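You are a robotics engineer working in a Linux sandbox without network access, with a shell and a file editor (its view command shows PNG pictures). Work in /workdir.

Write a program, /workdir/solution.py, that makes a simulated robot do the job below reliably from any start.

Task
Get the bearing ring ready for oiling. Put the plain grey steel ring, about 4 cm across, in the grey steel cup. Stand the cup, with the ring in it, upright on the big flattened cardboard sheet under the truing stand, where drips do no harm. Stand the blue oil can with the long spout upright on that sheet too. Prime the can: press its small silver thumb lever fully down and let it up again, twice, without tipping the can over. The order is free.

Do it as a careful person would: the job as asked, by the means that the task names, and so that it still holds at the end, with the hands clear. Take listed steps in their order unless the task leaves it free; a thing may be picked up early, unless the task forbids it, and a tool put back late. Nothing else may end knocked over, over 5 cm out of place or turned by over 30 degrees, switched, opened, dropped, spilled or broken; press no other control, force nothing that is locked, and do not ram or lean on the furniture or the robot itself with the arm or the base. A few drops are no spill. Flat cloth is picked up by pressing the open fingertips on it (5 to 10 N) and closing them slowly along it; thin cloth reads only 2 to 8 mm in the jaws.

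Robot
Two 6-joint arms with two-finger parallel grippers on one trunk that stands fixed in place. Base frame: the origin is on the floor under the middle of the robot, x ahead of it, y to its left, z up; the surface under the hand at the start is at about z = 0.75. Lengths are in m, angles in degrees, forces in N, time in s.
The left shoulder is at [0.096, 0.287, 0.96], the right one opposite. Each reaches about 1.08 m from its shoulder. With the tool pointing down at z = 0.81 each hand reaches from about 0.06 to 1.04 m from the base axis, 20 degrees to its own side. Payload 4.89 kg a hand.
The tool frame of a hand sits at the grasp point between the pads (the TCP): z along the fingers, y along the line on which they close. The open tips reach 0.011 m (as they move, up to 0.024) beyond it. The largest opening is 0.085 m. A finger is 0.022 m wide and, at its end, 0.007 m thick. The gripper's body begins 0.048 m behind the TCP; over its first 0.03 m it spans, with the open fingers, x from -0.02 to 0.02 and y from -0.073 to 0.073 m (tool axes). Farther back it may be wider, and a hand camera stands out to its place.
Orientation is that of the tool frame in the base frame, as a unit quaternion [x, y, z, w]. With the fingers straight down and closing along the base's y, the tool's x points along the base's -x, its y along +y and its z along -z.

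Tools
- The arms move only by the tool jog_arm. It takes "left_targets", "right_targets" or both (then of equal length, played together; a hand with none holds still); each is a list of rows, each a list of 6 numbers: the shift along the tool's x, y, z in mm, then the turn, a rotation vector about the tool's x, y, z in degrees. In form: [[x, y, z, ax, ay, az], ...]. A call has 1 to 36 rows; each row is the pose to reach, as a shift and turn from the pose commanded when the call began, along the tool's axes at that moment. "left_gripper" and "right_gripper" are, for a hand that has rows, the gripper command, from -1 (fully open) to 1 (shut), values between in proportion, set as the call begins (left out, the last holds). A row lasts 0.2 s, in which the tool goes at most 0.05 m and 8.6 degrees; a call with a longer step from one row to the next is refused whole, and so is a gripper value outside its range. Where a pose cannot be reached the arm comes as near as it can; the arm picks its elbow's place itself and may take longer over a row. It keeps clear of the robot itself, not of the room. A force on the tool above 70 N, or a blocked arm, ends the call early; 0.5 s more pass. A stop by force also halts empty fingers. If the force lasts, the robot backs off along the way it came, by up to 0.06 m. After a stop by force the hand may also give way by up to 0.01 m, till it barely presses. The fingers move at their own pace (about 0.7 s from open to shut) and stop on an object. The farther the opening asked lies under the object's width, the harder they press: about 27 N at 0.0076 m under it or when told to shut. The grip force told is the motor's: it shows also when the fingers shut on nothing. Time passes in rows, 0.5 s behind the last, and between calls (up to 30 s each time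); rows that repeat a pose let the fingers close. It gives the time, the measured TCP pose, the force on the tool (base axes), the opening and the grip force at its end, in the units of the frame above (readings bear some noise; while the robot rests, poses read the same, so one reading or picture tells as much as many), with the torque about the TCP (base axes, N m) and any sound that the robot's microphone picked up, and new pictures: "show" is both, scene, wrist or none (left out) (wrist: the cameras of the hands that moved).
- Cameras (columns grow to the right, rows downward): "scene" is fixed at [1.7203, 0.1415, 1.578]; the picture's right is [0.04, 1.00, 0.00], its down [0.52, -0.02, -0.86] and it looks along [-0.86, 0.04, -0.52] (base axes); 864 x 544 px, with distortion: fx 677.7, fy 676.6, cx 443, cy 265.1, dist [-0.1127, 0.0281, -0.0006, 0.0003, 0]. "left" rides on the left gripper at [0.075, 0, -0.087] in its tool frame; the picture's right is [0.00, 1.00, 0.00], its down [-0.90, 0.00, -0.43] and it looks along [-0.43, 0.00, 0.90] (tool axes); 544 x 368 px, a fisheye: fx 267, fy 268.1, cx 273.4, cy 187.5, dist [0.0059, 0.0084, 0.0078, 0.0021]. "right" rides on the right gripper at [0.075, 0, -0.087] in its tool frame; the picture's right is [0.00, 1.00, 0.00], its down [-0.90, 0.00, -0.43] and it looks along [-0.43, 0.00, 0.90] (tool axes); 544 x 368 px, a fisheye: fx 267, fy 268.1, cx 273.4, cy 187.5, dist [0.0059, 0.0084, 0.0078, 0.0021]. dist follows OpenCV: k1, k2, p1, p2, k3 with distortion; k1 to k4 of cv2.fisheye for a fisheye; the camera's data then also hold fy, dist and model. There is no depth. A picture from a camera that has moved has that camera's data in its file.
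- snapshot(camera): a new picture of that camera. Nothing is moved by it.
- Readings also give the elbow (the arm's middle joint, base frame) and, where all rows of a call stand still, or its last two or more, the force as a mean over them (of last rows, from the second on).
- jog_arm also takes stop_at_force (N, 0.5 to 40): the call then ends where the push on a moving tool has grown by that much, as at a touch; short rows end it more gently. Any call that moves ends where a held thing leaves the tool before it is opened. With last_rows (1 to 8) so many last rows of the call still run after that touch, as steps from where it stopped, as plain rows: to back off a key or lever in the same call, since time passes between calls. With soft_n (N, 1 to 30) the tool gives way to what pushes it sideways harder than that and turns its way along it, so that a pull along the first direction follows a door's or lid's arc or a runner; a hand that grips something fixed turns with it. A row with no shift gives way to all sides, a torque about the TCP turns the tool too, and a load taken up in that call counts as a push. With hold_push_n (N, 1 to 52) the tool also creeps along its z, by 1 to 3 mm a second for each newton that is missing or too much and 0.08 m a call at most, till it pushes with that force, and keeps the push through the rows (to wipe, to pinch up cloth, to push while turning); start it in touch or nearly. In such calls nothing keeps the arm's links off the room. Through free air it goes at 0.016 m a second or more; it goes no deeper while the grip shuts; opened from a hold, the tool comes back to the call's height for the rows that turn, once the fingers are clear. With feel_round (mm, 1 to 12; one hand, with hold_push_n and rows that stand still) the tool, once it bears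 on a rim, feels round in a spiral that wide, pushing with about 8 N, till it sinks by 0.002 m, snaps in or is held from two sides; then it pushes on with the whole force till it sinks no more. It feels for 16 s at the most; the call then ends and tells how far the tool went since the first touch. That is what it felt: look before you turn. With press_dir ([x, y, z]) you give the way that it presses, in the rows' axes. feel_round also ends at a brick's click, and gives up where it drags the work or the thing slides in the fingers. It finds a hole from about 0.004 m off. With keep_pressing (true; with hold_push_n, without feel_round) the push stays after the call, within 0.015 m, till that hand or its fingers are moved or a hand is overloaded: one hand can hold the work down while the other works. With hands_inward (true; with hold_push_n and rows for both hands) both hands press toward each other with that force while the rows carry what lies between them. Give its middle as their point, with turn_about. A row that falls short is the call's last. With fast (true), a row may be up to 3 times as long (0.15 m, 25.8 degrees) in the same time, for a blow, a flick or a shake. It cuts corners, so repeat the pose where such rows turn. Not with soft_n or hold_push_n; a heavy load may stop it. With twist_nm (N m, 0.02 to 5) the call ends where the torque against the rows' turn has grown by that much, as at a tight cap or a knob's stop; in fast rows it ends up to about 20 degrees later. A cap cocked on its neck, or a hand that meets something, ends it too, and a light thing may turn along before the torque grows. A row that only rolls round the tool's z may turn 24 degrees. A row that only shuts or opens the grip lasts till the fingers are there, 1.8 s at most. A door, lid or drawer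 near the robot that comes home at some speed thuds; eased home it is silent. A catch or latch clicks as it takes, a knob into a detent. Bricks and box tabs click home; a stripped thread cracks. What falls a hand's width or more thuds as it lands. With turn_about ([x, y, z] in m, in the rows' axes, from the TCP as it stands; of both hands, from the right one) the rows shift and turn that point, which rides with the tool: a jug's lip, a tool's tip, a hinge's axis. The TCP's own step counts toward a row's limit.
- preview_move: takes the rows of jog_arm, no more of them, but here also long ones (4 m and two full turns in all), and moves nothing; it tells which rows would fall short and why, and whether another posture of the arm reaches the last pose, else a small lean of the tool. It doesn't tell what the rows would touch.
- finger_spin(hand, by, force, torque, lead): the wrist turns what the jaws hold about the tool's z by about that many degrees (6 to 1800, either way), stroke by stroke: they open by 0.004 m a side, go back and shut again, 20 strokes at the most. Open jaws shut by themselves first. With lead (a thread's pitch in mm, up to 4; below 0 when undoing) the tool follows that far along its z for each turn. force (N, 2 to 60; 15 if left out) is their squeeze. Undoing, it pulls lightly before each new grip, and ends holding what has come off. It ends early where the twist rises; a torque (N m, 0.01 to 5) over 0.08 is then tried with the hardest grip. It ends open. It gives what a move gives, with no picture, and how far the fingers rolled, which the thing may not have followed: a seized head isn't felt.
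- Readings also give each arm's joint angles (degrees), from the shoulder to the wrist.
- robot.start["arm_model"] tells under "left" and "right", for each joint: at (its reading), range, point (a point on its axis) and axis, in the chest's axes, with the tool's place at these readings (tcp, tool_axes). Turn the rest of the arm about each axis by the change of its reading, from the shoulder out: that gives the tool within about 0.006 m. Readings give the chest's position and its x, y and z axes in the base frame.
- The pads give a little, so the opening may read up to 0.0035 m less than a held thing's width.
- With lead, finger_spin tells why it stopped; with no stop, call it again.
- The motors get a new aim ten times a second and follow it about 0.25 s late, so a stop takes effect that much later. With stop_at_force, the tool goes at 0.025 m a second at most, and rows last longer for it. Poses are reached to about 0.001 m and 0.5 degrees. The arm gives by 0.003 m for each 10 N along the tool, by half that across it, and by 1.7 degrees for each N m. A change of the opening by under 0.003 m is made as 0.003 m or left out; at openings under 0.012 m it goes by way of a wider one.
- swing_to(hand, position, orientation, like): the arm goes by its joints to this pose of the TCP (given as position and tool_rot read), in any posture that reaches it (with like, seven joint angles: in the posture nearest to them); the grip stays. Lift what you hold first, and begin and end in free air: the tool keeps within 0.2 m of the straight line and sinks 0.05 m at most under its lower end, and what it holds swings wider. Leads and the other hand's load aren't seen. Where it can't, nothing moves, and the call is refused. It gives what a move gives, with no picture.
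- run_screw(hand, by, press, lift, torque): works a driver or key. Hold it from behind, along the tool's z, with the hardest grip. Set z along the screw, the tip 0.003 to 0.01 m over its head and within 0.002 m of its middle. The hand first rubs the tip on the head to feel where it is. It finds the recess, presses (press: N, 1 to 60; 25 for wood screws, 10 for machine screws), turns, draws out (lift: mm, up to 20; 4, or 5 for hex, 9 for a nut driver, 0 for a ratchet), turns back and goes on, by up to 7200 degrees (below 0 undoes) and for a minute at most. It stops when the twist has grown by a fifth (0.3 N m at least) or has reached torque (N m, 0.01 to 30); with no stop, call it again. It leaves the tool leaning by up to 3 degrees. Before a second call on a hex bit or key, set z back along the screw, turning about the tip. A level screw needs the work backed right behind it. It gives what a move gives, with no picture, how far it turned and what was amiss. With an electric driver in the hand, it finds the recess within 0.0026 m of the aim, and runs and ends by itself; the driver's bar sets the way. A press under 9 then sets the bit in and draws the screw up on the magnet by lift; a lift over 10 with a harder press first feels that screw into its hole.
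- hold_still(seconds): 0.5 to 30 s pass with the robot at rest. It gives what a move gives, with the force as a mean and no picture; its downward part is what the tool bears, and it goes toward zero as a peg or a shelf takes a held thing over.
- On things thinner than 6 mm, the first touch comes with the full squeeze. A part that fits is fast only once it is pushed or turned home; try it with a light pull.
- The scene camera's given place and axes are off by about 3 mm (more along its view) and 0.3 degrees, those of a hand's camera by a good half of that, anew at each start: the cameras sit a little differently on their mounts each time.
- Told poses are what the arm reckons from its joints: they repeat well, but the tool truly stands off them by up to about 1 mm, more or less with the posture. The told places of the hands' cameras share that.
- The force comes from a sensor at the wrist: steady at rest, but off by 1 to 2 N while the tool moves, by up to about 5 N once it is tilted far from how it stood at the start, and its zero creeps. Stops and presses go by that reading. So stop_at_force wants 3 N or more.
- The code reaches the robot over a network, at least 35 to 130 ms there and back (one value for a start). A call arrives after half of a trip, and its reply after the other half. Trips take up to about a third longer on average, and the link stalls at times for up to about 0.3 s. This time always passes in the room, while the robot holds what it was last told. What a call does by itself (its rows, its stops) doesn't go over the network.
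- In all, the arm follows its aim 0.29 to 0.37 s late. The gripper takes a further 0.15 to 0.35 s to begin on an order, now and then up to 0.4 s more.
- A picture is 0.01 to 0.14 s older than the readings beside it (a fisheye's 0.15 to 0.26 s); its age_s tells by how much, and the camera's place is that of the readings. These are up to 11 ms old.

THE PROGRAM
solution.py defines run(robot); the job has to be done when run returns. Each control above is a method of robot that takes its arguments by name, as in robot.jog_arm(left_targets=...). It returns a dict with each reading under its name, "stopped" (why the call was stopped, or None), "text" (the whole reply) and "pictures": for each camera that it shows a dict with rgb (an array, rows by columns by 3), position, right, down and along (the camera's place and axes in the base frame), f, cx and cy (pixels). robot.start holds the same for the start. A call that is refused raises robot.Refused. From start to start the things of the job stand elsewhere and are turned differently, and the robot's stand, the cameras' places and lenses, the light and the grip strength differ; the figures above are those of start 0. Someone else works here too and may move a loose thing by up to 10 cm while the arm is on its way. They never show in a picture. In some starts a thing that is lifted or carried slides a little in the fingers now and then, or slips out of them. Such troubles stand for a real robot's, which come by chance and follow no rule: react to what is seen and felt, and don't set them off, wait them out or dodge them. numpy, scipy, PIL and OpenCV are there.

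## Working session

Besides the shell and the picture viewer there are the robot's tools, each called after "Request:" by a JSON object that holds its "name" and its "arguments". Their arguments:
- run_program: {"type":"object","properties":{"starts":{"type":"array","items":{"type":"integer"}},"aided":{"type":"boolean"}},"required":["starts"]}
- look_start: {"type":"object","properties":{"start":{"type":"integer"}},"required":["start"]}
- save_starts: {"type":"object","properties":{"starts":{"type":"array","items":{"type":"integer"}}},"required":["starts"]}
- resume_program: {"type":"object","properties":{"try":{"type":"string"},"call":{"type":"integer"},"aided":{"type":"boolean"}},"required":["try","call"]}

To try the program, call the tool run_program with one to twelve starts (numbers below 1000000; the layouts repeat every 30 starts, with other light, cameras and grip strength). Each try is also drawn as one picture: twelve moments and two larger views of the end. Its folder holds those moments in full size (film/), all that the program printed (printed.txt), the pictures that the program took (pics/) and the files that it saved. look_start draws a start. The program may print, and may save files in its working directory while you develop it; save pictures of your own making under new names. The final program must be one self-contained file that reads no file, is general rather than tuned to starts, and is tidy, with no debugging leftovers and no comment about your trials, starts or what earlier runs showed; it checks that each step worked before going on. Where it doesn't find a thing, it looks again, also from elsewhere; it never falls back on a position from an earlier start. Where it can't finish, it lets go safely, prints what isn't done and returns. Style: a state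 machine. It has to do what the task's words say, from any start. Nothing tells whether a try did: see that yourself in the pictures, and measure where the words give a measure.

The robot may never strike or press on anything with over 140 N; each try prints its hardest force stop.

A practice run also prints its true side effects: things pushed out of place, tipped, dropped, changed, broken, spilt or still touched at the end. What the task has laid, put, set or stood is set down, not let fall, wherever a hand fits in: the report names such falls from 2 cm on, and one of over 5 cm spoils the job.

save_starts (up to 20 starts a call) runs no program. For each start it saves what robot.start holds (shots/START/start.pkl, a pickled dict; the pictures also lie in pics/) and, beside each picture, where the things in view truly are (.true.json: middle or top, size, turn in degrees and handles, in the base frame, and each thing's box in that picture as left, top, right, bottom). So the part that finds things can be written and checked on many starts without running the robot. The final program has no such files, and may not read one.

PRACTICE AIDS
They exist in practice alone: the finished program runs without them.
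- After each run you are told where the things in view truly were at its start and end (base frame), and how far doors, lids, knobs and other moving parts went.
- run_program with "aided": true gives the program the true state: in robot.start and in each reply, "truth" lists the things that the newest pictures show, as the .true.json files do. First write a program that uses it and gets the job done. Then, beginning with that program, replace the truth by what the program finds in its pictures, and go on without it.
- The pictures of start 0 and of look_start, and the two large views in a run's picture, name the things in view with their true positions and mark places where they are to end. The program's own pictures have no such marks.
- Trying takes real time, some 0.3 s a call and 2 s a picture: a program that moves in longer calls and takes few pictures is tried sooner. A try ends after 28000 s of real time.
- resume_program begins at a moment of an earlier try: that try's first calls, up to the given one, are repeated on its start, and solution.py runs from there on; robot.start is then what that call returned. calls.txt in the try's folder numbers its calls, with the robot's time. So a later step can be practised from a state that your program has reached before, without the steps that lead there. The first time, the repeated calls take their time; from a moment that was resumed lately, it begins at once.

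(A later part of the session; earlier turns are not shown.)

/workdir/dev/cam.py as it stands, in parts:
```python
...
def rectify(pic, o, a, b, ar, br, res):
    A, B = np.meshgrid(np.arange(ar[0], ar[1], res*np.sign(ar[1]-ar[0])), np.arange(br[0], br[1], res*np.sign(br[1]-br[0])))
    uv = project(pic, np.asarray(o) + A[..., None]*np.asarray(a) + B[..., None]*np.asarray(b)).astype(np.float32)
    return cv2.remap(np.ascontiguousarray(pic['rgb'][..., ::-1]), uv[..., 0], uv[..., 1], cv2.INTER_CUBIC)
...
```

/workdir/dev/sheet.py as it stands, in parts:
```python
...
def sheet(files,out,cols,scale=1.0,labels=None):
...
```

Request:
{"name": "run_program", "arguments": {"starts": [30,31,32,33,34,35,36,37,38,39,40,41], "aided": true}}

```text
start 30: the program ran to its end; ended at 34 s after 27 calls; force stops 0; side effects: none; picture: runs/007_start30/film.png
truly, at the start (base frame, m): bearing ring middle [0.369, 0.136, 0.753], turned -54.0 degrees; steel soaking cup middle [0.506, 0.212, 0.78], turned 117.0 degrees; flattened carton middle [0.934, 0.376, 0.752], turned -90.0 degrees; oil can middle [0.469, 0.022, 0.837], turned -25.0 degrees; oil can thumb lever middle [0.414, 0.047, 0.873], turned to -0.0 degrees (shut 0.0, open 22.0); left feeler screw middle [0.858, 0.469, 1.026], turned to 0.0 degrees (shut 2160.0, open -1440.0); right feeler screw middle [0.853, 0.375, 1.021], turned to -0.0 degrees (shut 2160.0, open -1440.0); spoke nipple middle [0.876, 0.413, 1.185], turned to -270.0 degrees (shut 720.0, open -900.0); spoke nipple middle [0.9, 0.413, 1.221], turned to -60.0 degrees (shut 720.0, open -900.0); spoke nipple middle [0.932, 0.406, 1.251], turned to -360.0 degrees (shut 720.0, open -900.0); gauge arm middle [0.928, 0.43, 0.917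], turned to 0.5 degrees (shut 0.0, open 32.0); purple hanger packet middle [0.797, 0.501, 0.758], turned -174.0 degrees; thick cardboard core middle [0.699, -0.11, 0.787], turned -90.0 degrees
truly, at the end (base frame, m): bearing ring middle [0.369, 0.136, 0.753], turned -54.0 degrees; steel soaking cup middle [0.506, 0.212, 0.78], turned 117.0 degrees; flattened carton middle [0.934, 0.376, 0.752], turned -90.0 degrees; oil can middle [0.469, 0.022, 0.837], turned -25.0 degrees; oil can thumb lever middle [0.414, 0.047, 0.873], turned to -0.0 degrees (shut 0.0, open 22.0); thick cardboard core middle [0.699, -0.11, 0.787], turned -90.0 degrees; black seat pin middle [0.788, -0.138, 0.76], turned 136.0 degrees; wrapped pink chain guard middle [0.836, -0.165, 0.813], turned -125.0 degrees
truly, parts that move: oil can thumb lever turns from 0 (shut) to 22 (open) degrees: -0 at the start, -0 to -0 on the way, -0 at the end; left feeler screw turns from 2160 (shut) to -1440 (open) degrees: 0 at the start, 0 to 0 on the way, 0 at the end; right feeler screw turns from 2160 (shut) to -1440 (open) degrees: -0 at the start, -0 to -0 on the way, -0 at the end; spoke nipple turns from 720 (shut) to -900 (open) degrees: -270 at the start, -270 to -270 on the way, -270 at the end; spoke nipple turns from 720 (shut) to -900 (open) degrees: -60 at the start, -60 to -60 on the way, -60 at the end; spoke nipple turns from 720 (shut) to -900 (open) degrees: -360 at the start, -360 to -360 on the way, -360 at the end; gauge arm turns from 0 (shut) to 32 (open) degrees: 0.5 at the start, 0.5 to 0.5 on the way, 0.5 at the end; spoke nipple turns from 720 (shut) to -900 (open) degrees: -270 at the start, -270 to -270 on the way, -270 at the end

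start 31: the program ran to its end; ended at 38 s after 27 calls; force stops 0; side effects: none; picture: runs/007_start31/film.png
truly, at the start (base frame, m): bearing ring middle [0.367, 0.242, 0.753], turned 170.0 degrees; steel soaking cup middle [0.388, -0.068, 0.78], turned -122.0 degrees; flattened carton middle [0.834, 0.126, 0.752], turned -90.0 degrees; oil can middle [0.337, -0.277, 0.837], turned -172.0 degrees; oil can thumb lever middle [0.397, -0.269, 0.873], turned to -0.0 degrees (shut 0.0, open 22.0); left feeler screw middle [0.758, 0.219, 1.026], turned to 0.0 degrees (shut 2160.0, open -1440.0); wrapped pink chain guard middle [0.736, -0.415, 0.813], turned -125.0 degrees; right feeler screw middle [0.753, 0.125, 1.021], turned to -0.0 degrees (shut 2160.0, open -1440.0); thick cardboard core middle [0.599, -0.36, 0.787], turned -90.0 degrees; black seat pin middle [0.688, -0.388, 0.76], turned 136.0 degrees; spoke nipple middle [0.795, 0.173, 0.98], turned to -15.0 degrees (shut 720.0, open -900.0); pink mudguard middle [0.735, -0.552, 0.797], turned -91.0 degrees; spoke nipple middle [0.503, -0.552, 0.807], turned to 0.0 degrees (shut 720.0, open -900.0); pipe wrench middle [0.751, -0.223, 0.763], turned -167.0 degrees; spoke nipple middle [0.825, 0.17, 0.949], turned to -190.0 degrees (shut 720.0, open -900.0); spoke nipple middle [0.479, -0.588, 0.812], turned to 0.0 degrees (shut 720.0, open -900.0)
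truly, at the end (base frame, m): bearing ring middle [0.367, 0.242, 0.753], turned 170.0 degrees; steel soaking cup middle [0.388, -0.068, 0.78], turned -122.0 degrees; flattened carton middle [0.834, 0.126, 0.752], turned -90.0 degrees; oil can middle [0.337, -0.277, 0.837], turned -172.0 degrees; oil can thumb lever middle [0.397, -0.269, 0.873], turned to -0.0 degrees (shut 0.0, open 22.0); thick cardboard core middle [0.599, -0.36, 0.787], turned -90.0 degrees; 20 inch knobbly tyre middle [0.555, 0.705, 0.876], turned -60.0 degrees; spoke nipple middle [0.534, -0.522, 0.809], turned to 0.0 degrees (shut 720.0, open -900.0); thick timber block middle [0.34, 0.7, 0.795], turned -87.0 degrees; spoke nipple middle [0.571, -0.499, 0.805], turned to 0.0 degrees (shut 720.0, open -900.0); spoke nipple middle [0.503, -0.552, 0.807], turned to 0.0 degrees (shut 720.0, open -900.0); spoke nipple middle [0.612, -0.485, 0.809], turned to 0.0 degrees (shut 720.0, open -900.0); spoke nipple middle [0.479, -0.588, 0.812], turned to 0.0 degrees (shut 720.0, open -900.0); spoke nipple middle [0.655, -0.481, 0.807], turned to 0.0 degrees (shut 720.0, open -900.0); spoke nipple middle [0.464, -0.629, 0.812], turned to 0.0 degrees (shut 720.0, open -900.0); black seat pin middle [0.688, -0.388, 0.76], turned 136.0 degrees
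truly, parts that move: oil can thumb lever turns from 0 (shut) to 22 (open) degrees: -0 at the start, -0 to -0 on the way, -0 at the end; left feeler screw turns from 2160 (shut) to -1440 (open) degrees: 0 at the start, 0 to 0 on the way, 0 at the end; right feeler screw turns from 2160 (shut) to -1440 (open) degrees: -0 at the start, -0 to -0 on the way, -0 at the end; spoke nipple turns from 720 (shut) to -900 (open) degrees: -15 at the start, -15 to -15 on the way, -15 at the end; spoke nipple turns from 720 (shut) to -900 (open) degrees: 0 at the start, 0 to 0 on the way, 0 at the end; spoke nipple turns from 720 (shut) to -900 (open) degrees: -190 at the start, -190 to -190 on the way, -190 at the end; spoke nipple turns from 720 (shut) to -900 (open) degrees: 0 at the start, 0 to 0 on the way, 0 at the end; spoke nipple turns from 720 (shut) to -900 (open) degrees: -15 at the start, -270 to -15 on the way, -220 at the end
move right [ 0.36 -0.28  1.  ] err [0.0043 0.0087 0.0045] None
move right [ 0.36 -0.28  0.95] err [0.0038 0.0096 0.0525] None

start 32: the program ran to its end; ended at 40 s after 27 calls; force stops 0; side effects: none; picture: runs/007_start32/film.png
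truly, at the start (base frame, m): bearing ring middle [0.421, -0.023, 0.753], turned 61.0 degrees; steel soaking cup middle [0.3, 0.112, 0.78], turned 148.0 degrees; flattened carton middle [0.834, 0.226, 0.752], turned -90.0 degrees; oil can middle [0.261, -0.245, 0.837], turned -122.0 degrees; oil can thumb lever middle [0.293, -0.194, 0.873], turned to -0.0 degrees (shut 0.0, open 22.0); left feeler screw middle [0.758, 0.319, 1.026], turned to 0.0 degrees (shut 2160.0, open -1440.0); spoke nipple middle [0.761, 0.268, 1.145], turned to -20.0 degrees (shut 720.0, open -900.0); right feeler screw middle [0.753, 0.225, 1.021], turned to -0.0 degrees (shut 2160.0, open -1440.0); spoke nipple middle [0.773, 0.27, 1.018], turned to -40.0 degrees (shut 720.0, open -900.0); spoke nipple middle [0.776, 0.263, 1.185], turned to -270.0 degrees (shut 720.0, open -900.0); spoke nipple middle [0.795, 0.273, 0.98], turned to -15.0 degrees (shut 720.0, open -900.0); thick cardboard core middle [0.599, -0.26, 0.787], turned -90.0 degrees; gauge arm middle [0.828, 0.28, 0.917], turned to 0.5 degrees (shut 0.0, open 32.0); spoke nipple middle [0.832, 0.256, 1.251], turned to -360.0 degrees (shut 720.0, open -900.0); wrapped pink chain guard middle [0.736, -0.315, 0.813], turned -125.0 degrees; black seat pin middle [0.688, -0.288, 0.76], turned 136.0 degrees
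truly, at the end (base frame, m): bearing ring middle [0.421, -0.023, 0.753], turned 61.0 degrees; steel soaking cup middle [0.3, 0.112, 0.78], turned 148.0 degrees; flattened carton middle [0.834, 0.226, 0.752], turned -90.0 degrees; oil can middle [0.262, -0.255, 0.837], turned -99.0 degrees; oil can thumb lever middle [0.272, -0.195, 0.873], turned to -0.0 degrees (shut 0.0, open 22.0); spoke nipple middle [0.503, -0.452, 0.807], turned to 0.0 degrees (shut 720.0, open -900.0); spoke nipple middle [0.534, -0.422, 0.809], turned to 0.0 degrees (shut 720.0, open -900.0); spoke nipple middle [0.479, -0.488, 0.812], turned to 0.0 degrees (shut 720.0, open -900.0); thick cardboard core middle [0.599, -0.26, 0.787], turned -90.0 degrees; spoke nipple middle [0.571, -0.399, 0.805], turned to 0.0 degrees (shut 720.0, open -900.0); 20 inch knobbly tyre middle [0.555, 0.805, 0.876], turned -60.0 degrees; thick timber block middle [0.34, 0.8, 0.795], turned -87.0 degrees; spoke nipple middle [0.612, -0.385, 0.809], turned to 0.0 degrees (shut 720.0, open -900.0); spoke nipple middle [0.655, -0.381, 0.807], turned to 0.0 degrees (shut 720.0, open -900.0)
truly, parts that move: oil can thumb lever turns from 0 (shut) to 22 (open) degrees: -0 at the start, -0 to -0 on the way, -0 at the end; left feeler screw turns from 2160 (shut) to -1440 (open) degrees: 0 at the start, 0 to 0 on the way, 0 at the end; spoke nipple turns from 720 (shut) to -900 (open) degrees: -20 at the start, -20 to -20 on the way, -20 at the end; right feeler screw turns from 2160 (shut) to -1440 (open) degrees: -0 at the start, -0 to -0 on the way, -0 at the end; spoke nipple turns from 720 (shut) to -900 (open) degrees: -40 at the start, -40 to -40 on the way, -40 at the end; spoke nipple turns from 720 (shut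) to -900 (open) degrees: -270 at the start, -270 to -270 on the way, -270 at the end; spoke nipple turns from 720 (shut) to -900 (open) degrees: -15 at the start, -15 to -15 on the way, -15 at the end; gauge arm turns from 0 (shut) to 32 (open) degrees: 0.5 at the start, 0.5 to 0.5 on the way, 0.5 at the end

start 33: the program ran to its end; ended at 32 s after 27 calls; force stops 0; side effects: none; picture: runs/007_start33/film.png
truly, at the start (base frame, m): bearing ring middle [0.443, 0.272, 0.753], turned -109.0 degrees; steel soaking cup middle [0.332, 0.183, 0.78], turned -66.0 degrees; flattened carton middle [0.834, 0.226, 0.752], turned -90.0 degrees; oil can middle [0.32, -0.01, 0.837], turned -93.0 degrees; oil can thumb lever middle [0.323, 0.05, 0.873], turned to -0.0 degrees (shut 0.0, open 22.0); left feeler screw middle [0.758, 0.319, 1.026], turned to 0.0 degrees (shut 2160.0, open -1440.0); spoke nipple middle [0.755, 0.267, 1.102], turned to -75.0 degrees (shut 720.0, open -900.0); spoke nipple middle [0.759, 0.272, 1.059], turned to -220.0 degrees (shut 720.0, open -900.0); thick cardboard core middle [0.599, -0.26, 0.787], turned -90.0 degrees; spoke nipple middle [0.776, 0.263, 1.185], turned to -270.0 degrees (shut 720.0, open -900.0); spoke nipple middle [0.773, 0.27, 1.018], turned to -40.0 degrees (shut 720.0, open -900.0); right feeler screw middle [0.753, 0.225, 1.021], turned to -0.0 degrees (shut 2160.0, open -1440.0); spoke nipple middle [0.8, 0.263, 1.221], turned to -60.0 degrees (shut 720.0, open -900.0); pipe wrench middle [0.751, -0.123, 0.763], turned -167.0 degrees; wrapped pink chain guard middle [0.736, -0.315, 0.813], turned -125.0 degrees; black seat pin middle [0.688, -0.288, 0.76], turned 136.0 degrees
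truly, at the end (base frame, m): bearing ring middle [0.443, 0.272, 0.753], turned -109.0 degrees; steel soaking cup middle [0.332, 0.183, 0.78], turned -66.0 degrees; flattened carton middle [0.834, 0.226, 0.752], turned -90.0 degrees; oil can middle [0.32, -0.01, 0.837], turned -93.0 degrees; oil can thumb lever middle [0.323, 0.05, 0.873], turned to -0.0 degrees (shut 0.0, open 22.0); 20 inch knobbly tyre middle [0.555, 0.805, 0.876], turned -60.0 degrees; spoke nipple middle [0.52, 0.808, 0.839], turned to -0.0 degrees (shut 720.0, open -900.0); thick timber block middle [0.34, 0.8, 0.795], turned -87.0 degrees; thick cardboard core middle [0.599, -0.26, 0.787], turned -90.0 degrees; spoke nipple middle [0.522, 0.851, 0.844], turned to -0.0 degrees (shut 720.0, open -900.0); spoke nipple middle [0.534, 0.893, 0.842], turned to -0.0 degrees (shut 720.0, open -900.0)
truly, parts that move: oil can thumb lever turns from 0 (shut) to 22 (open) degrees: -0 at the start, -0 to -0 on the way, -0 at the end; left feeler screw turns from 2160 (shut) to -1440 (open) degrees: 0 at the start, 0 to 0 on the way, 0 at the end; spoke nipple turns from 720 (shut) to -900 (open) degrees: -75 at the start, -75 to -75 on the way, -75 at the end; spoke nipple turns from 720 (shut) to -900 (open) degrees: -220 at the start, -220 to -220 on the way, -220 at the end; spoke nipple turns from 720 (shut) to -900 (open) degrees: -270 at the start, -270 to -270 on the way, -270 at the end; spoke nipple turns from 720 (shut) to -900 (open) degrees: -40 at the start, -40 to -40 on the way, -40 at the end; right feeler screw turns from 2160 (shut) to -1440 (open) degrees: -0 at the start, -0 to -0 on the way, -0 at the end; spoke nipple turns from 720 (shut) to -900 (open) degrees: -60 at the start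, -60 to -60 on the way, -60 at the end

start 34: the program ran to its end; ended at 36 s after 27 calls; force stops 0; side effects: none; picture: runs/007_start34/film.png
truly, at the start (base frame, m): bearing ring middle [0.469, 0.466, 0.753], turned -179.0 degrees; steel soaking cup middle [0.324, 0.301, 0.78], turned 126.0 degrees; flattened carton middle [0.884, 0.376, 0.752], turned -90.0 degrees; oil can middle [0.352, 0.108, 0.837], turned 121.0 degrees; oil can thumb lever middle [0.383, 0.056, 0.873], turned to -0.0 degrees (shut 0.0, open 22.0); left feeler screw middle [0.808, 0.469, 1.026], turned to 0.0 degrees (shut 2160.0, open -1440.0); right feeler screw middle [0.803, 0.375, 1.021], turned to -0.0 degrees (shut 2160.0, open -1440.0); purple hanger packet middle [0.747, 0.501, 0.758], turned -174.0 degrees; thick cardboard core middle [0.649, -0.11, 0.787], turned -90.0 degrees; gauge arm middle [0.878, 0.43, 0.917], turned to 0.5 degrees (shut 0.0, open 32.0)
truly, at the end (base frame, m): bearing ring middle [0.469, 0.466, 0.753], turned -179.0 degrees; steel soaking cup middle [0.324, 0.301, 0.78], turned 126.0 degrees; flattened carton middle [0.884, 0.376, 0.752], turned -90.0 degrees; oil can middle [0.352, 0.108, 0.837], turned 121.0 degrees; oil can thumb lever middle [0.383, 0.056, 0.873], turned to -0.0 degrees (shut 0.0, open 22.0); thick cardboard core middle [0.649, -0.11, 0.787], turned -90.0 degrees
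truly, parts that move: oil can thumb lever turns from 0 (shut) to 22 (open) degrees: -0 at the start, -0 to -0 on the way, -0 at the end; left feeler screw turns from 2160 (shut) to -1440 (open) degrees: 0 at the start, 0 to 0 on the way, 0 at the end; right feeler screw turns from 2160 (shut) to -1440 (open) degrees: -0 at the start, -0 to -0 on the way, -0 at the end; gauge arm turns from 0 (shut) to 32 (open) degrees: 0.5 at the start, 0.5 to 0.5 on the way, 0.5 at the end; spoke nipple turns from 720 (shut) to -900 (open) degrees: -75 at the start, -75 to -75 on the way, -75 at the end; spoke nipple turns from 720 (shut) to -900 (open) degrees: -220 at the start, -220 to -220 on the way, -220 at the end; left feeler tip slides from 6 (shut) to -4 (open) mm: 0 at the start, 0 to 0 on the way, 0 at the end; right feeler tip slides from 6 (shut) to -4 (open) mm: -0 at the start, -0 to -0 on the way, -0 at the end

start 35: the program ran to its end; ended at 33 s after 27 calls; force stops 0; side effects: none; picture: runs/007_start35/film.png
truly, at the start (base frame, m): bearing ring middle [0.431, 0.092, 0.753], turned -49.0 degrees; steel soaking cup middle [0.571, 0.28, 0.78], turned -172.0 degrees; flattened carton middle [1.034, 0.227, 0.752], turned -90.0 degrees; oil can middle [0.478, -0.242, 0.837], turned -34.0 degrees; oil can thumb lever middle [0.429, -0.209, 0.873], turned to -0.0 degrees (shut 0.0, open 22.0); left feeler screw middle [0.958, 0.319, 1.026], turned to 0.0 degrees (shut 2160.0, open -1440.0); spoke nipple middle [0.961, 0.269, 1.145], turned to -20.0 degrees (shut 720.0, open -900.0); right feeler screw middle [0.953, 0.225, 1.021], turned to -0.0 degrees (shut 2160.0, open -1440.0)
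truly, at the end (base frame, m): bearing ring middle [0.431, 0.092, 0.753], turned -49.0 degrees; steel soaking cup middle [0.571, 0.28, 0.78], turned -172.0 degrees; flattened carton middle [1.034, 0.227, 0.752], turned -90.0 degrees; oil can middle [0.478, -0.242, 0.837], turned -34.0 degrees; oil can thumb lever middle [0.429, -0.209, 0.873], turned to -0.0 degrees (shut 0.0, open 22.0); thick cardboard core middle [0.799, -0.26, 0.787], turned -90.0 degrees; thick timber block middle [0.54, 0.8, 0.795], turned -87.0 degrees
truly, parts that move: oil can thumb lever turns from 0 (shut) to 22 (open) degrees: -0 at the start, -0 to -0 on the way, -0 at the end; left feeler screw turns from 2160 (shut) to -1440 (open) degrees: 0 at the start, 0 to 0 on the way, 0 at the end; spoke nipple turns from 720 (shut) to -900 (open) degrees: -20 at the start, -20 to -20 on the way, -20 at the end; right feeler screw turns from 2160 (shut) to -1440 (open) degrees: -0 at the start, -0 to -0 on the way, -0 at the end; spoke nipple turns from 720 (shut) to -900 (open) degrees: -20 at the start, -20 to -20 on the way, -20 at the end; spoke nipple turns from 720 (shut) to -900 (open) degrees: -270 at the start, -270 to -270 on the way, -270 at the end; spoke nipple turns from 720 (shut) to -900 (open) degrees: -60 at the start, -60 to -60 on the way, -60 at the end

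start 36: the program ran to its end; ended at 36 s after 27 calls; force stops 0; side effects: none; picture: runs/007_start36/film.png
truly, at the start (base frame, m): bearing ring middle [0.284, 0.195, 0.753], turned 25.0 degrees; steel soaking cup middle [0.413, 0.232, 0.78], turned -107.0 degrees; flattened carton middle [0.834, 0.226, 0.752], turned -90.0 degrees; oil can middle [0.328, -0.113, 0.837], turned -137.0 degrees; oil can thumb lever middle [0.372, -0.072, 0.873], turned to -0.0 degrees (shut 0.0, open 22.0); left feeler screw middle [0.758, 0.319, 1.026], turned to 0.0 degrees (shut 2160.0, open -1440.0); spoke nipple middle [0.755, 0.267, 1.102], turned to -75.0 degrees (shut 720.0, open -900.0); spoke nipple middle [0.761, 0.268, 1.145], turned to -20.0 degrees (shut 720.0, open -900.0); spoke nipple middle [0.759, 0.272, 1.059], turned to -220.0 degrees (shut 720.0, open -900.0); right feeler screw middle [0.753, 0.225, 1.021], turned to -0.0 degrees (shut 2160.0, open -1440.0); gauge arm middle [0.828, 0.28, 0.917], turned to 0.5 degrees (shut 0.0, open 32.0); left handwheel middle [0.957, 0.41, 1.105], turned to 0.0 degrees (shut 540.0, open -5400.0); left axle cup middle [0.953, 0.335, 1.101], slid to 0.0 (shut 0.003, open -0.03); black bicycle wheel middle [0.949, 0.257, 1.097], turned 87.0 degrees; wheel hub middle [0.949, 0.257, 1.097], turned to 0.4 degrees (shut 0.0, open 4.0); black bicycle wheel axle middle [0.949, 0.257, 1.097], turned to -0.2 degrees (shut 0.0, open 360.0)
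truly, at the end (base frame, m): bearing ring middle [0.284, 0.195, 0.753], turned 25.0 degrees; steel soaking cup middle [0.413, 0.232, 0.78], turned -107.0 degrees; flattened carton middle [0.834, 0.226, 0.752], turned -90.0 degrees; oil can middle [0.328, -0.113, 0.837], turned -137.0 degrees; oil can thumb lever middle [0.372, -0.072, 0.873], turned to -0.0 degrees (shut 0.0, open 22.0); thick cardboard core middle [0.599, -0.26, 0.787], turned -90.0 degrees; 20 inch knobbly tyre middle [0.555, 0.805, 0.876], turned -60.0 degrees; spoke nipple middle [0.52, 0.808, 0.839], turned to -0.0 degrees (shut 720.0, open -900.0); thick timber block middle [0.34, 0.8, 0.795], turned -87.0 degrees; spoke nipple middle [0.534, -0.422, 0.809], turned to 0.0 degrees (shut 720.0, open -900.0); spoke nipple middle [0.571, -0.399, 0.805], turned to 0.0 degrees (shut 720.0, open -900.0); spoke nipple middle [0.503, -0.452, 0.807], turned to 0.0 degrees (shut 720.0, open -900.0); spoke nipple middle [0.522, 0.851, 0.844], turned to -0.0 degrees (shut 720.0, open -900.0); spoke nipple middle [0.612, -0.385, 0.809], turned to 0.0 degrees (shut 720.0, open -900.0); spoke nipple middle [0.479, -0.488, 0.812], turned to 0.0 degrees (shut 720.0, open -900.0); spoke nipple middle [0.534, 0.893, 0.842], turned to -0.0 degrees (shut 720.0, open -900.0)
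truly, parts that move: oil can thumb lever turns from 0 (shut) to 22 (open) degrees: -0 at the start, -0 to -0 on the way, -0 at the end; left feeler screw turns from 2160 (shut) to -1440 (open) degrees: 0 at the start, 0 to 0 on the way, 0 at the end; spoke nipple turns from 720 (shut) to -900 (open) degrees: -75 at the start, -75 to -75 on the way, -75 at the end; spoke nipple turns from 720 (shut) to -900 (open) degrees: -20 at the start, -20 to -20 on the way, -20 at the end; spoke nipple turns from 720 (shut) to -900 (open) degrees: -220 at the start, -220 to -220 on the way, -220 at the end; right feeler screw turns from 2160 (shut) to -1440 (open) degrees: -0 at the start, -0 to -0 on the way, -0 at the end; gauge arm turns from 0 (shut) to 32 (open) degrees: 0.5 at the start, 0.5 to 0.5 on the way, 0.5 at the end; left handwheel turns from 540 (shut) to -5400 (open) degrees: 0 at the start, 0 to 0 on the way, 0 at the end

start 37: the program ran to its end; ended at 32 s after 27 calls; force stops 0; side effects: none; picture: runs/007_start37/film.png
truly, at the start (base frame, m): bearing ring middle [0.37, 0.425, 0.753], turned -15.0 degrees; steel soaking cup middle [0.399, 0.222, 0.78], turned -46.0 degrees; flattened carton middle [0.984, 0.376, 0.752], turned -90.0 degrees; oil can middle [0.432, -0.043, 0.837], turned -33.0 degrees; oil can thumb lever middle [0.381, -0.01, 0.873], turned to -0.0 degrees (shut 0.0, open 22.0); thick cardboard core middle [0.749, -0.11, 0.787], turned -90.0 degrees
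truly, at the end (base frame, m): bearing ring middle [0.37, 0.425, 0.753], turned -15.0 degrees; steel soaking cup middle [0.399, 0.222, 0.78], turned -46.0 degrees; flattened carton middle [0.984, 0.376, 0.752], turned -90.0 degrees; oil can middle [0.432, -0.043, 0.837], turned -33.0 degrees; oil can thumb lever middle [0.381, -0.01, 0.873], turned to -0.0 degrees (shut 0.0, open 22.0); thick cardboard core middle [0.749, -0.11, 0.787], turned -90.0 degrees; spoke nipple middle [0.684, -0.272, 0.809], turned to 0.0 degrees (shut 720.0, open -900.0); spoke nipple middle [0.653, -0.302, 0.807], turned to 0.0 degrees (shut 720.0, open -900.0); spoke nipple middle [0.721, -0.249, 0.805], turned to 0.0 degrees (shut 720.0, open -900.0); spoke nipple middle [0.762, -0.235, 0.809], turned to 0.0 degrees (shut 720.0, open -900.0)
truly, parts that move: oil can thumb lever turns from 0 (shut) to 22 (open) degrees: -0 at the start, -0 to -0 on the way, -0 at the end; spoke nipple turns from 720 (shut) to -900 (open) degrees: 0 at the start, 0 to 0 on the way, 0 at the end; spoke nipple turns from 720 (shut) to -900 (open) degrees: 0 at the start, 0 to 0 on the way, 0 at the end; spoke nipple turns from 720 (shut) to -900 (open) degrees: 0 at the start, 0 to 0 on the way, 0 at the end; spoke nipple turns from 720 (shut) to -900 (open) degrees: 0 at the start, 0 to 0 on the way, 0 at the end; spoke nipple turns from 720 (shut) to -900 (open) degrees: 0 at the start, 0 to 0 on the way, 0 at the end

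start 38: the program ran to its end; ended at 34 s after 27 calls; force stops 0; side effects: none; picture: runs/007_start38/film.png
truly, at the start (base frame, m): bearing ring middle [0.44, 0.325, 0.753], turned -155.0 degrees; steel soaking cup middle [0.29, 0.199, 0.78], turned 23.0 degrees; flattened carton middle [0.834, 0.226, 0.752], turned -90.0 degrees; oil can middle [0.333, -0.039, 0.837], turned -107.0 degrees; oil can thumb lever middle [0.35, 0.018, 0.873], turned to -0.0 degrees (shut 0.0, open 22.0); left feeler screw middle [0.758, 0.319, 1.026], turned to 0.0 degrees (shut 2160.0, open -1440.0); right feeler screw middle [0.753, 0.225, 1.021], turned to -0.0 degrees (shut 2160.0, open -1440.0); gauge arm middle [0.828, 0.28, 0.917], turned to 0.5 degrees (shut 0.0, open 32.0); thick cardboard core middle [0.599, -0.26, 0.787], turned -90.0 degrees; purple hanger packet middle [0.697, 0.351, 0.758], turned -174.0 degrees
truly, at the end (base frame, m): bearing ring middle [0.44, 0.325, 0.753], turned -155.0 degrees; steel soaking cup middle [0.29, 0.199, 0.78], turned 23.0 degrees; flattened carton middle [0.834, 0.226, 0.752], turned -90.0 degrees; oil can middle [0.333, -0.039, 0.837], turned -107.0 degrees; oil can thumb lever middle [0.35, 0.018, 0.873], turned to -0.0 degrees (shut 0.0, open 22.0); 20 inch knobbly tyre middle [0.555, 0.805, 0.876], turned -60.0 degrees; thick cardboard core middle [0.599, -0.26, 0.787], turned -90.0 degrees; thick timber block middle [0.34, 0.8, 0.795], turned -87.0 degrees
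truly, parts that move: oil can thumb lever turns from 0 (shut) to 22 (open) degrees: -0 at the start, -0 to -0 on the way, -0 at the end; left feeler screw turns from 2160 (shut) to -1440 (open) degrees: 0 at the start, 0 to 0 on the way, 0 at the end; right feeler screw turns from 2160 (shut) to -1440 (open) degrees: -0 at the start, -0 to -0 on the way, -0 at the end; gauge arm turns from 0 (shut) to 32 (open) degrees: 0.5 at the start, 0.5 to 0.5 on the way, 0.5 at the end; hub flanges turns from 0 (shut) to 4 (open) degrees: -0.2 at the start, -0.2 to -0.2 on the way, -0.2 at the end; wheel hub turns from 0 (shut) to 4 (open) degrees: -0.2 at the start, -0.2 to -0.2 on the way, -0.2 at the end; spare bronze wheel axle turns from 0 (shut) to 360 (open) degrees: 0.1 at the start, 0.1 to 0.1 on the way, 0.1 at the end; spoke nipple turns from 720 (shut) to -900 (open) degrees: -0 at the start, -0 to -0 on the way, 0 at the end

start 39: the program ran to its end; ended at 37 s after 27 calls; force stops 0; side effects: none; picture: runs/007_start39/film.png
truly, at the start (base frame, m): bearing ring middle [0.448, 0.614, 0.753], turned -76.0 degrees; steel soaking cup middle [0.3, 0.191, 0.78], turned 89.0 degrees; flattened carton middle [0.834, 0.526, 0.752], turned -90.0 degrees; oil can middle [0.443, 0.214, 0.837], turned -102.0 degrees; oil can thumb lever middle [0.455, 0.273, 0.873], turned to -0.0 degrees (shut 0.0, open 22.0); spoke nipple middle [0.755, 0.567, 1.102], turned to -75.0 degrees (shut 720.0, open -900.0); right feeler screw middle [0.753, 0.525, 1.021], turned to -0.0 degrees (shut 2160.0, open -1440.0); spoke nipple middle [0.759, 0.572, 1.059], turned to -220.0 degrees (shut 720.0, open -900.0); spoke nipple middle [0.761, 0.568,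 1.145], turned to -20.0 degrees (shut 720.0, open -900.0); left feeler screw middle [0.758, 0.619, 1.026], turned to 0.0 degrees (shut 2160.0, open -1440.0); thick cardboard core middle [0.599, 0.04, 0.787], turned -90.0 degrees
truly, at the end (base frame, m): bearing ring middle [0.448, 0.614, 0.753], turned -76.0 degrees; steel soaking cup middle [0.3, 0.191, 0.78], turned 89.0 degrees; flattened carton middle [0.834, 0.526, 0.752], turned -90.0 degrees; oil can middle [0.443, 0.214, 0.837], turned -102.0 degrees; oil can thumb lever middle [0.455, 0.273, 0.873], turned to -0.0 degrees (shut 0.0, open 22.0); thick cardboard core middle [0.599, 0.04, 0.787], turned -90.0 degrees; pipe wrench middle [0.751, 0.177, 0.763], turned -167.0 degrees; black seat pin middle [0.688, 0.012, 0.76], turned 136.0 degrees; wrapped pink chain guard middle [0.736, -0.015, 0.813], turned -125.0 degrees; left feeler screw middle [0.758, 0.619, 1.026], turned to 0.0 degrees (shut 2160.0, open -1440.0); right feeler screw middle [0.753, 0.525, 1.021], turned to -0.0 degrees (shut 2160.0, open -1440.0); wrench adjusting screw middle [0.833, 0.209, 0.768], turned to -0.0 degrees (shut -1440.0, open 1620.0); curved tyre lever middle [0.831, 0.294, 0.755], turned 162.0 degrees; spoke nipple middle [0.479, -0.188, 0.812], turned to 0.0 degrees (shut 720.0, open -900.0)
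truly, parts that move: oil can thumb lever turns from 0 (shut) to 22 (open) degrees: -0 at the start, -0 to -0 on the way, -0 at the end; spoke nipple turns from 720 (shut) to -900 (open) degrees: -75 at the start, -75 to -75 on the way, -75 at the end; right feeler screw turns from 2160 (shut) to -1440 (open) degrees: -0 at the start, -0 to -0 on the way, -0 at the end; spoke nipple turns from 720 (shut) to -900 (open) degrees: -220 at the start, -220 to -220 on the way, -220 at the end; spoke nipple turns from 720 (shut) to -900 (open) degrees: -20 at the start, -20 to -20 on the way, -20 at the end; left feeler screw turns from 2160 (shut) to -1440 (open) degrees: 0 at the start, 0 to 0 on the way, 0 at the end; hub flanges turns from 0 (shut) to 4 (open) degrees: -0.2 at the start, -0.2 to -0.2 on the way, -0.2 at the end; wheel hub turns from 0 (shut) to 4 (open) degrees: -0.2 at the start, -0.2 to -0.2 on the way, -0.2 at the end

start 40: the program ran to its end; ended at 34 s after 27 calls; force stops 0; side effects: none; picture: runs/007_start40/film.png
truly, at the start (base frame, m): bearing ring middle [0.374, 0.433, 0.753], turned 154.0 degrees; steel soaking cup middle [0.393, 0.105, 0.78], turned -110.0 degrees; flattened carton middle [0.934, 0.277, 0.752], turned -90.0 degrees; oil can middle [0.523, -0.04, 0.837], turned -2.0 degrees; oil can thumb lever middle [0.463, -0.037, 0.873], turned to -0.0 degrees (shut 0.0, open 22.0); thick cardboard core middle [0.699, -0.21, 0.787], turned -90.0 degrees; spoke nipple middle [0.855, 0.318, 1.102], turned to -75.0 degrees (shut 720.0, open -900.0); spoke nipple middle [0.861, 0.319, 1.145], turned to -20.0 degrees (shut 720.0, open -900.0); left feeler screw middle [0.858, 0.369, 1.026], turned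 to 0.0 degrees (shut 2160.0, open -1440.0)
truly, at the end (base frame, m): bearing ring middle [0.374, 0.433, 0.753], turned 154.0 degrees; steel soaking cup middle [0.393, 0.105, 0.78], turned -110.0 degrees; flattened carton middle [0.934, 0.277, 0.752], turned -90.0 degrees; oil can middle [0.523, -0.04, 0.837], turned -2.0 degrees; oil can thumb lever middle [0.463, -0.037, 0.873], turned to -0.0 degrees (shut 0.0, open 22.0); thick cardboard core middle [0.699, -0.21, 0.787], turned -90.0 degrees; spoke nipple middle [0.634, -0.371, 0.809], turned to 0.0 degrees (shut 720.0, open -900.0); black seat pin middle [0.788, -0.238, 0.76], turned 136.0 degrees; spoke nipple middle [0.603, -0.402, 0.807], turned to 0.0 degrees (shut 720.0, open -900.0); pipe wrench middle [0.851, -0.073, 0.763], turned -167.0 degrees; wrapped pink chain guard middle [0.836, -0.265, 0.813], turned -125.0 degrees; spoke nipple middle [0.579, -0.438, 0.812], turned to 0.0 degrees (shut 720.0, open -900.0); thick timber block middle [0.44, 0.85, 0.795], turned -87.0 degrees
truly, parts that move: oil can thumb lever turns from 0 (shut) to 22 (open) degrees: -0 at the start, -0 to -0 on the way, -0 at the end; spoke nipple turns from 720 (shut) to -900 (open) degrees: -75 at the start, -75 to -75 on the way, -75 at the end; spoke nipple turns from 720 (shut) to -900 (open) degrees: -20 at the start, -20 to -20 on the way, -20 at the end; left feeler screw turns from 2160 (shut) to -1440 (open) degrees: 0 at the start, 0 to 0 on the way, 0 at the end; right feeler screw turns from 2160 (shut) to -1440 (open) degrees: -0 at the start, -0 to -0 on the way, -0 at the end; spoke nipple turns from 720 (shut) to -900 (open) degrees: 0 at the start, 0 to 0 on the way, 0 at the end; spoke nipple turns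 from 720 (shut) to -900 (open) degrees: 0 at the start, 0 to 0 on the way, 0 at the end; spoke nipple turns from 720 (shut) to -900 (open) degrees: 0 at the start, 0 to 0 on the way, 0 at the end

start 41: the program ran to its end; ended at 35 s after 27 calls; force stops 0; side effects: none; picture: runs/007_start41/film.png
truly, at the start (base frame, m): bearing ring middle [0.356, 0.368, 0.753], turned -142.0 degrees; steel soaking cup middle [0.381, 0.016, 0.78], turned -22.0 degrees; flattened carton middle [0.934, 0.227, 0.752], turned -90.0 degrees; oil can middle [0.547, -0.134, 0.837], turned 73.0 degrees; oil can thumb lever middle [0.528, -0.191, 0.873], turned to -0.0 degrees (shut 0.0, open 22.0); left feeler screw middle [0.858, 0.319, 1.026], turned to 0.0 degrees (shut 2160.0, open -1440.0); right feeler screw middle [0.853, 0.225, 1.021], turned to -0.0 degrees (shut 2160.0, open -1440.0); thick cardboard core middle [0.699, -0.26, 0.787], turned -90.0 degrees; gauge arm middle [0.928, 0.281, 0.917], turned to 0.5 degrees (shut 0.0, open 32.0); purple hanger packet middle [0.797, 0.351, 0.758], turned -174.0 degrees
truly, at the end (base frame, m): bearing ring middle [0.356, 0.368, 0.753], turned -142.0 degrees; steel soaking cup middle [0.381, 0.016, 0.78], turned -22.0 degrees; flattened carton middle [0.934, 0.227, 0.752], turned -90.0 degrees; oil can middle [0.547, -0.134, 0.837], turned 73.0 degrees; oil can thumb lever middle [0.528, -0.191, 0.873], turned to -0.0 degrees (shut 0.0, open 22.0); thick cardboard core middle [0.699, -0.26, 0.787], turned -90.0 degrees; spoke nipple middle [0.671, -0.399, 0.805], turned to 0.0 degrees (shut 720.0, open -900.0); spoke nipple middle [0.634, -0.421, 0.809], turned to 0.0 degrees (shut 720.0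, open -900.0); spoke nipple middle [0.712, -0.385, 0.809], turned to 0.0 degrees (shut 720.0, open -900.0); spoke nipple middle [0.603, -0.452, 0.807], turned to 0.0 degrees (shut 720.0, open -900.0); spoke nipple middle [0.755, -0.381, 0.807], turned to 0.0 degrees (shut 720.0, open -900.0); black seat pin middle [0.788, -0.288, 0.76], turned 136.0 degrees; wrapped pink chain guard middle [0.836, -0.315, 0.813], turned -125.0 degrees; spoke nipple middle [0.798, -0.386, 0.813], turned to 0.0 degrees (shut 720.0, open -900.0); pipe wrench middle [0.851, -0.123, 0.763], turned -167.0 degrees; thick timber block middle [0.44, 0.8, 0.795], turned -87.0 degrees
truly, parts that move: oil can thumb lever turns from 0 (shut) to 22 (open) degrees: -0 at the start, -0 to -0 on the way, -0 at the end; left feeler screw turns from 2160 (shut) to -1440 (open) degrees: 0 at the start, 0 to 0 on the way, 0 at the end; right feeler screw turns from 2160 (shut) to -1440 (open) degrees: -0 at the start, -0 to -0 on the way, -0 at the end; gauge arm turns from 0 (shut) to 32 (open) degrees: 0.5 at the start, 0.5 to 0.5 on the way, 0.5 at the end; spoke nipple turns from 720 (shut) to -900 (open) degrees: 0 at the start, 0 to 0 on the way, 0 at the end; spoke nipple turns from 720 (shut) to -900 (open) degrees: 0 at the start, 0 to 0 on the way, 0 at the end; spoke nipple turns from 720 (shut) to -900 (open) degrees: 0 at the start, 0 to 0 on the way, 0 at the end; spoke nipple turns from 720 (shut) to -900 (open) degrees: 0 at the start, 0 to 0 on the way, 0 at the end
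```

View /workdir/runs/007_start32/film.png

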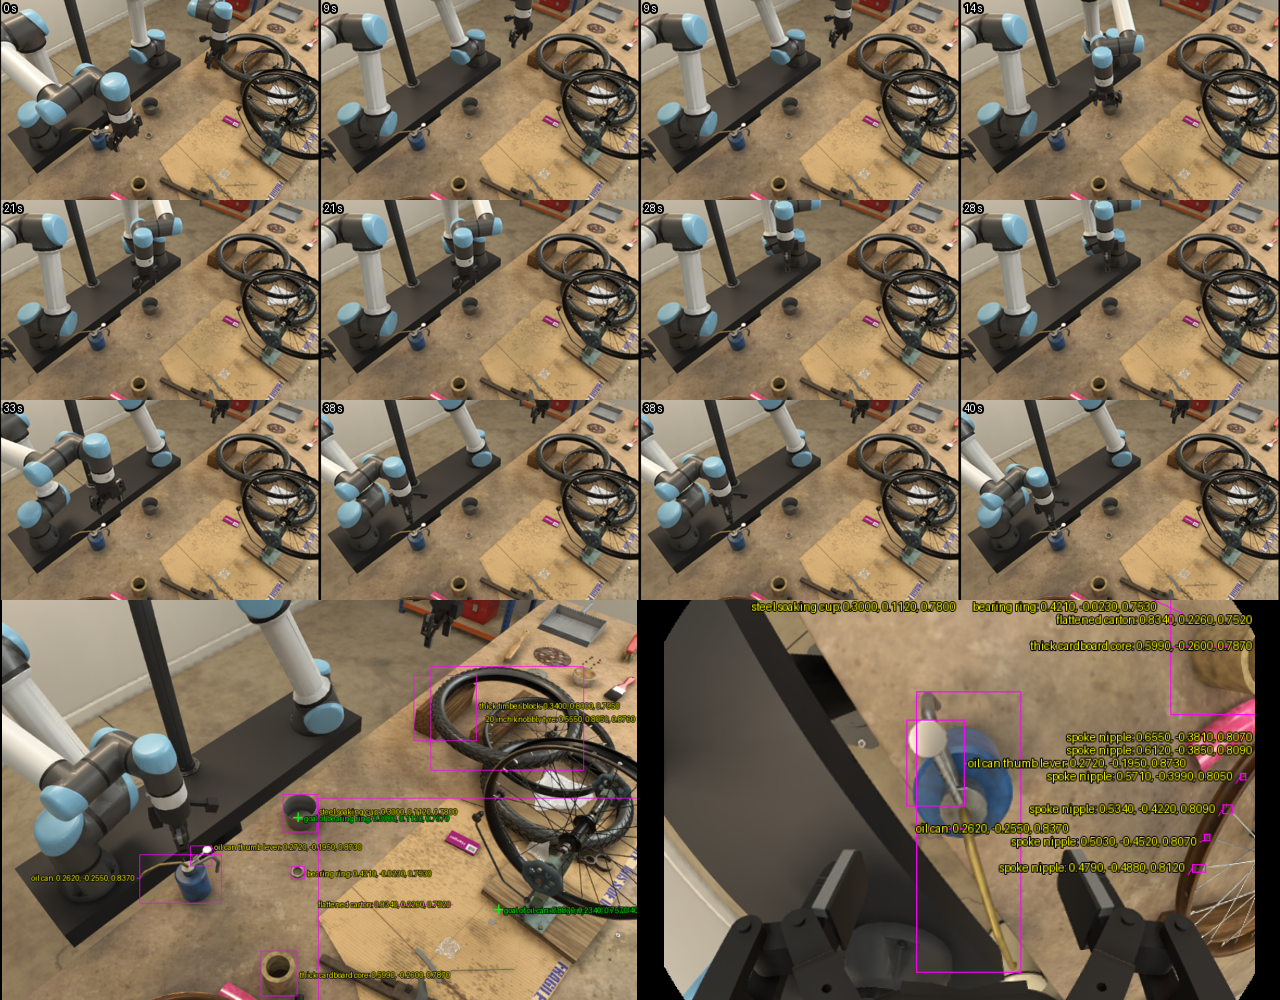

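```bash
cd /workdir/dev; python3 -c "
from cam import *; from sheet import *
L=pickle.load(open('../runs/007_start31/log.pkl','rb'))
print(L[-1]['read']['text'])
"
```

```text
t: 38.3
left_position: [0.3627, 0.6197, 1.1495]
left_tool_rot: [0.001, 1.0, 0.0, -0.002]
left_wrist_force: [-0.3, -0.6, -0.5]
left_ft_torque: [0.08, -0.08, -0.02]
left_width: 0.0853
left_grasp_force: 0.1
left_joint angles: [-54.9, -21.0, 0.0, 105.8, 84.6, 90.2, -55.1]
left_elbow: [-0.0222, 0.2912, 1.357]
right_position: [0.3641, -0.2707, 1.0025]
right_tool_rot: [1.0, -0.013, 0.001, 0.004]
right_wrist_force: [0.1, 0.2, 0.4]
right_ft_torque: [-0.01, 0.0, 0.0]
right_width: 0.0853
right_grasp_force: 0.0
right_joint angles: [3.1, -23.0, 0.0, 128.8, 106.0, 90.4, -175.3]
right_elbow: [-0.1061, -0.4219, 1.351]
right hand out of reach, approached as far as the arm can: row 1 (row 1: joint 6 at its end (1 is at the shoulder); short by 0.026 m and 7.0 degrees)
right joints allow a turn about the tool's z of: [350.0, 0.0]
chest position: [-0.0001, -0.0001, 0.9599]
chest axes: [[1.0, 0.0, 0.0], [0.0, 1.0, 0.0], [0.0, 0.0, 1.0]]
```

```bash
cd /workdir/dev; cat > v1.py <<'E'
from cam import *; from sheet import *
import sys
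ims=[]
for s in (30,33,35):
    L=pickle.load(open(f'../runs/007_start{s}/log.pkl','rb'))
    for l in L[:4]:
        ims.append(rectify(l['pic'],[0,0,0.75],[0,-1,0],[1,0,0],(-0.85,0.45),(1.1,0.1),0.0027))
sheet(ims,'../view/a.png',4)
E
python3 v1.py
```

```text
(no output)
```

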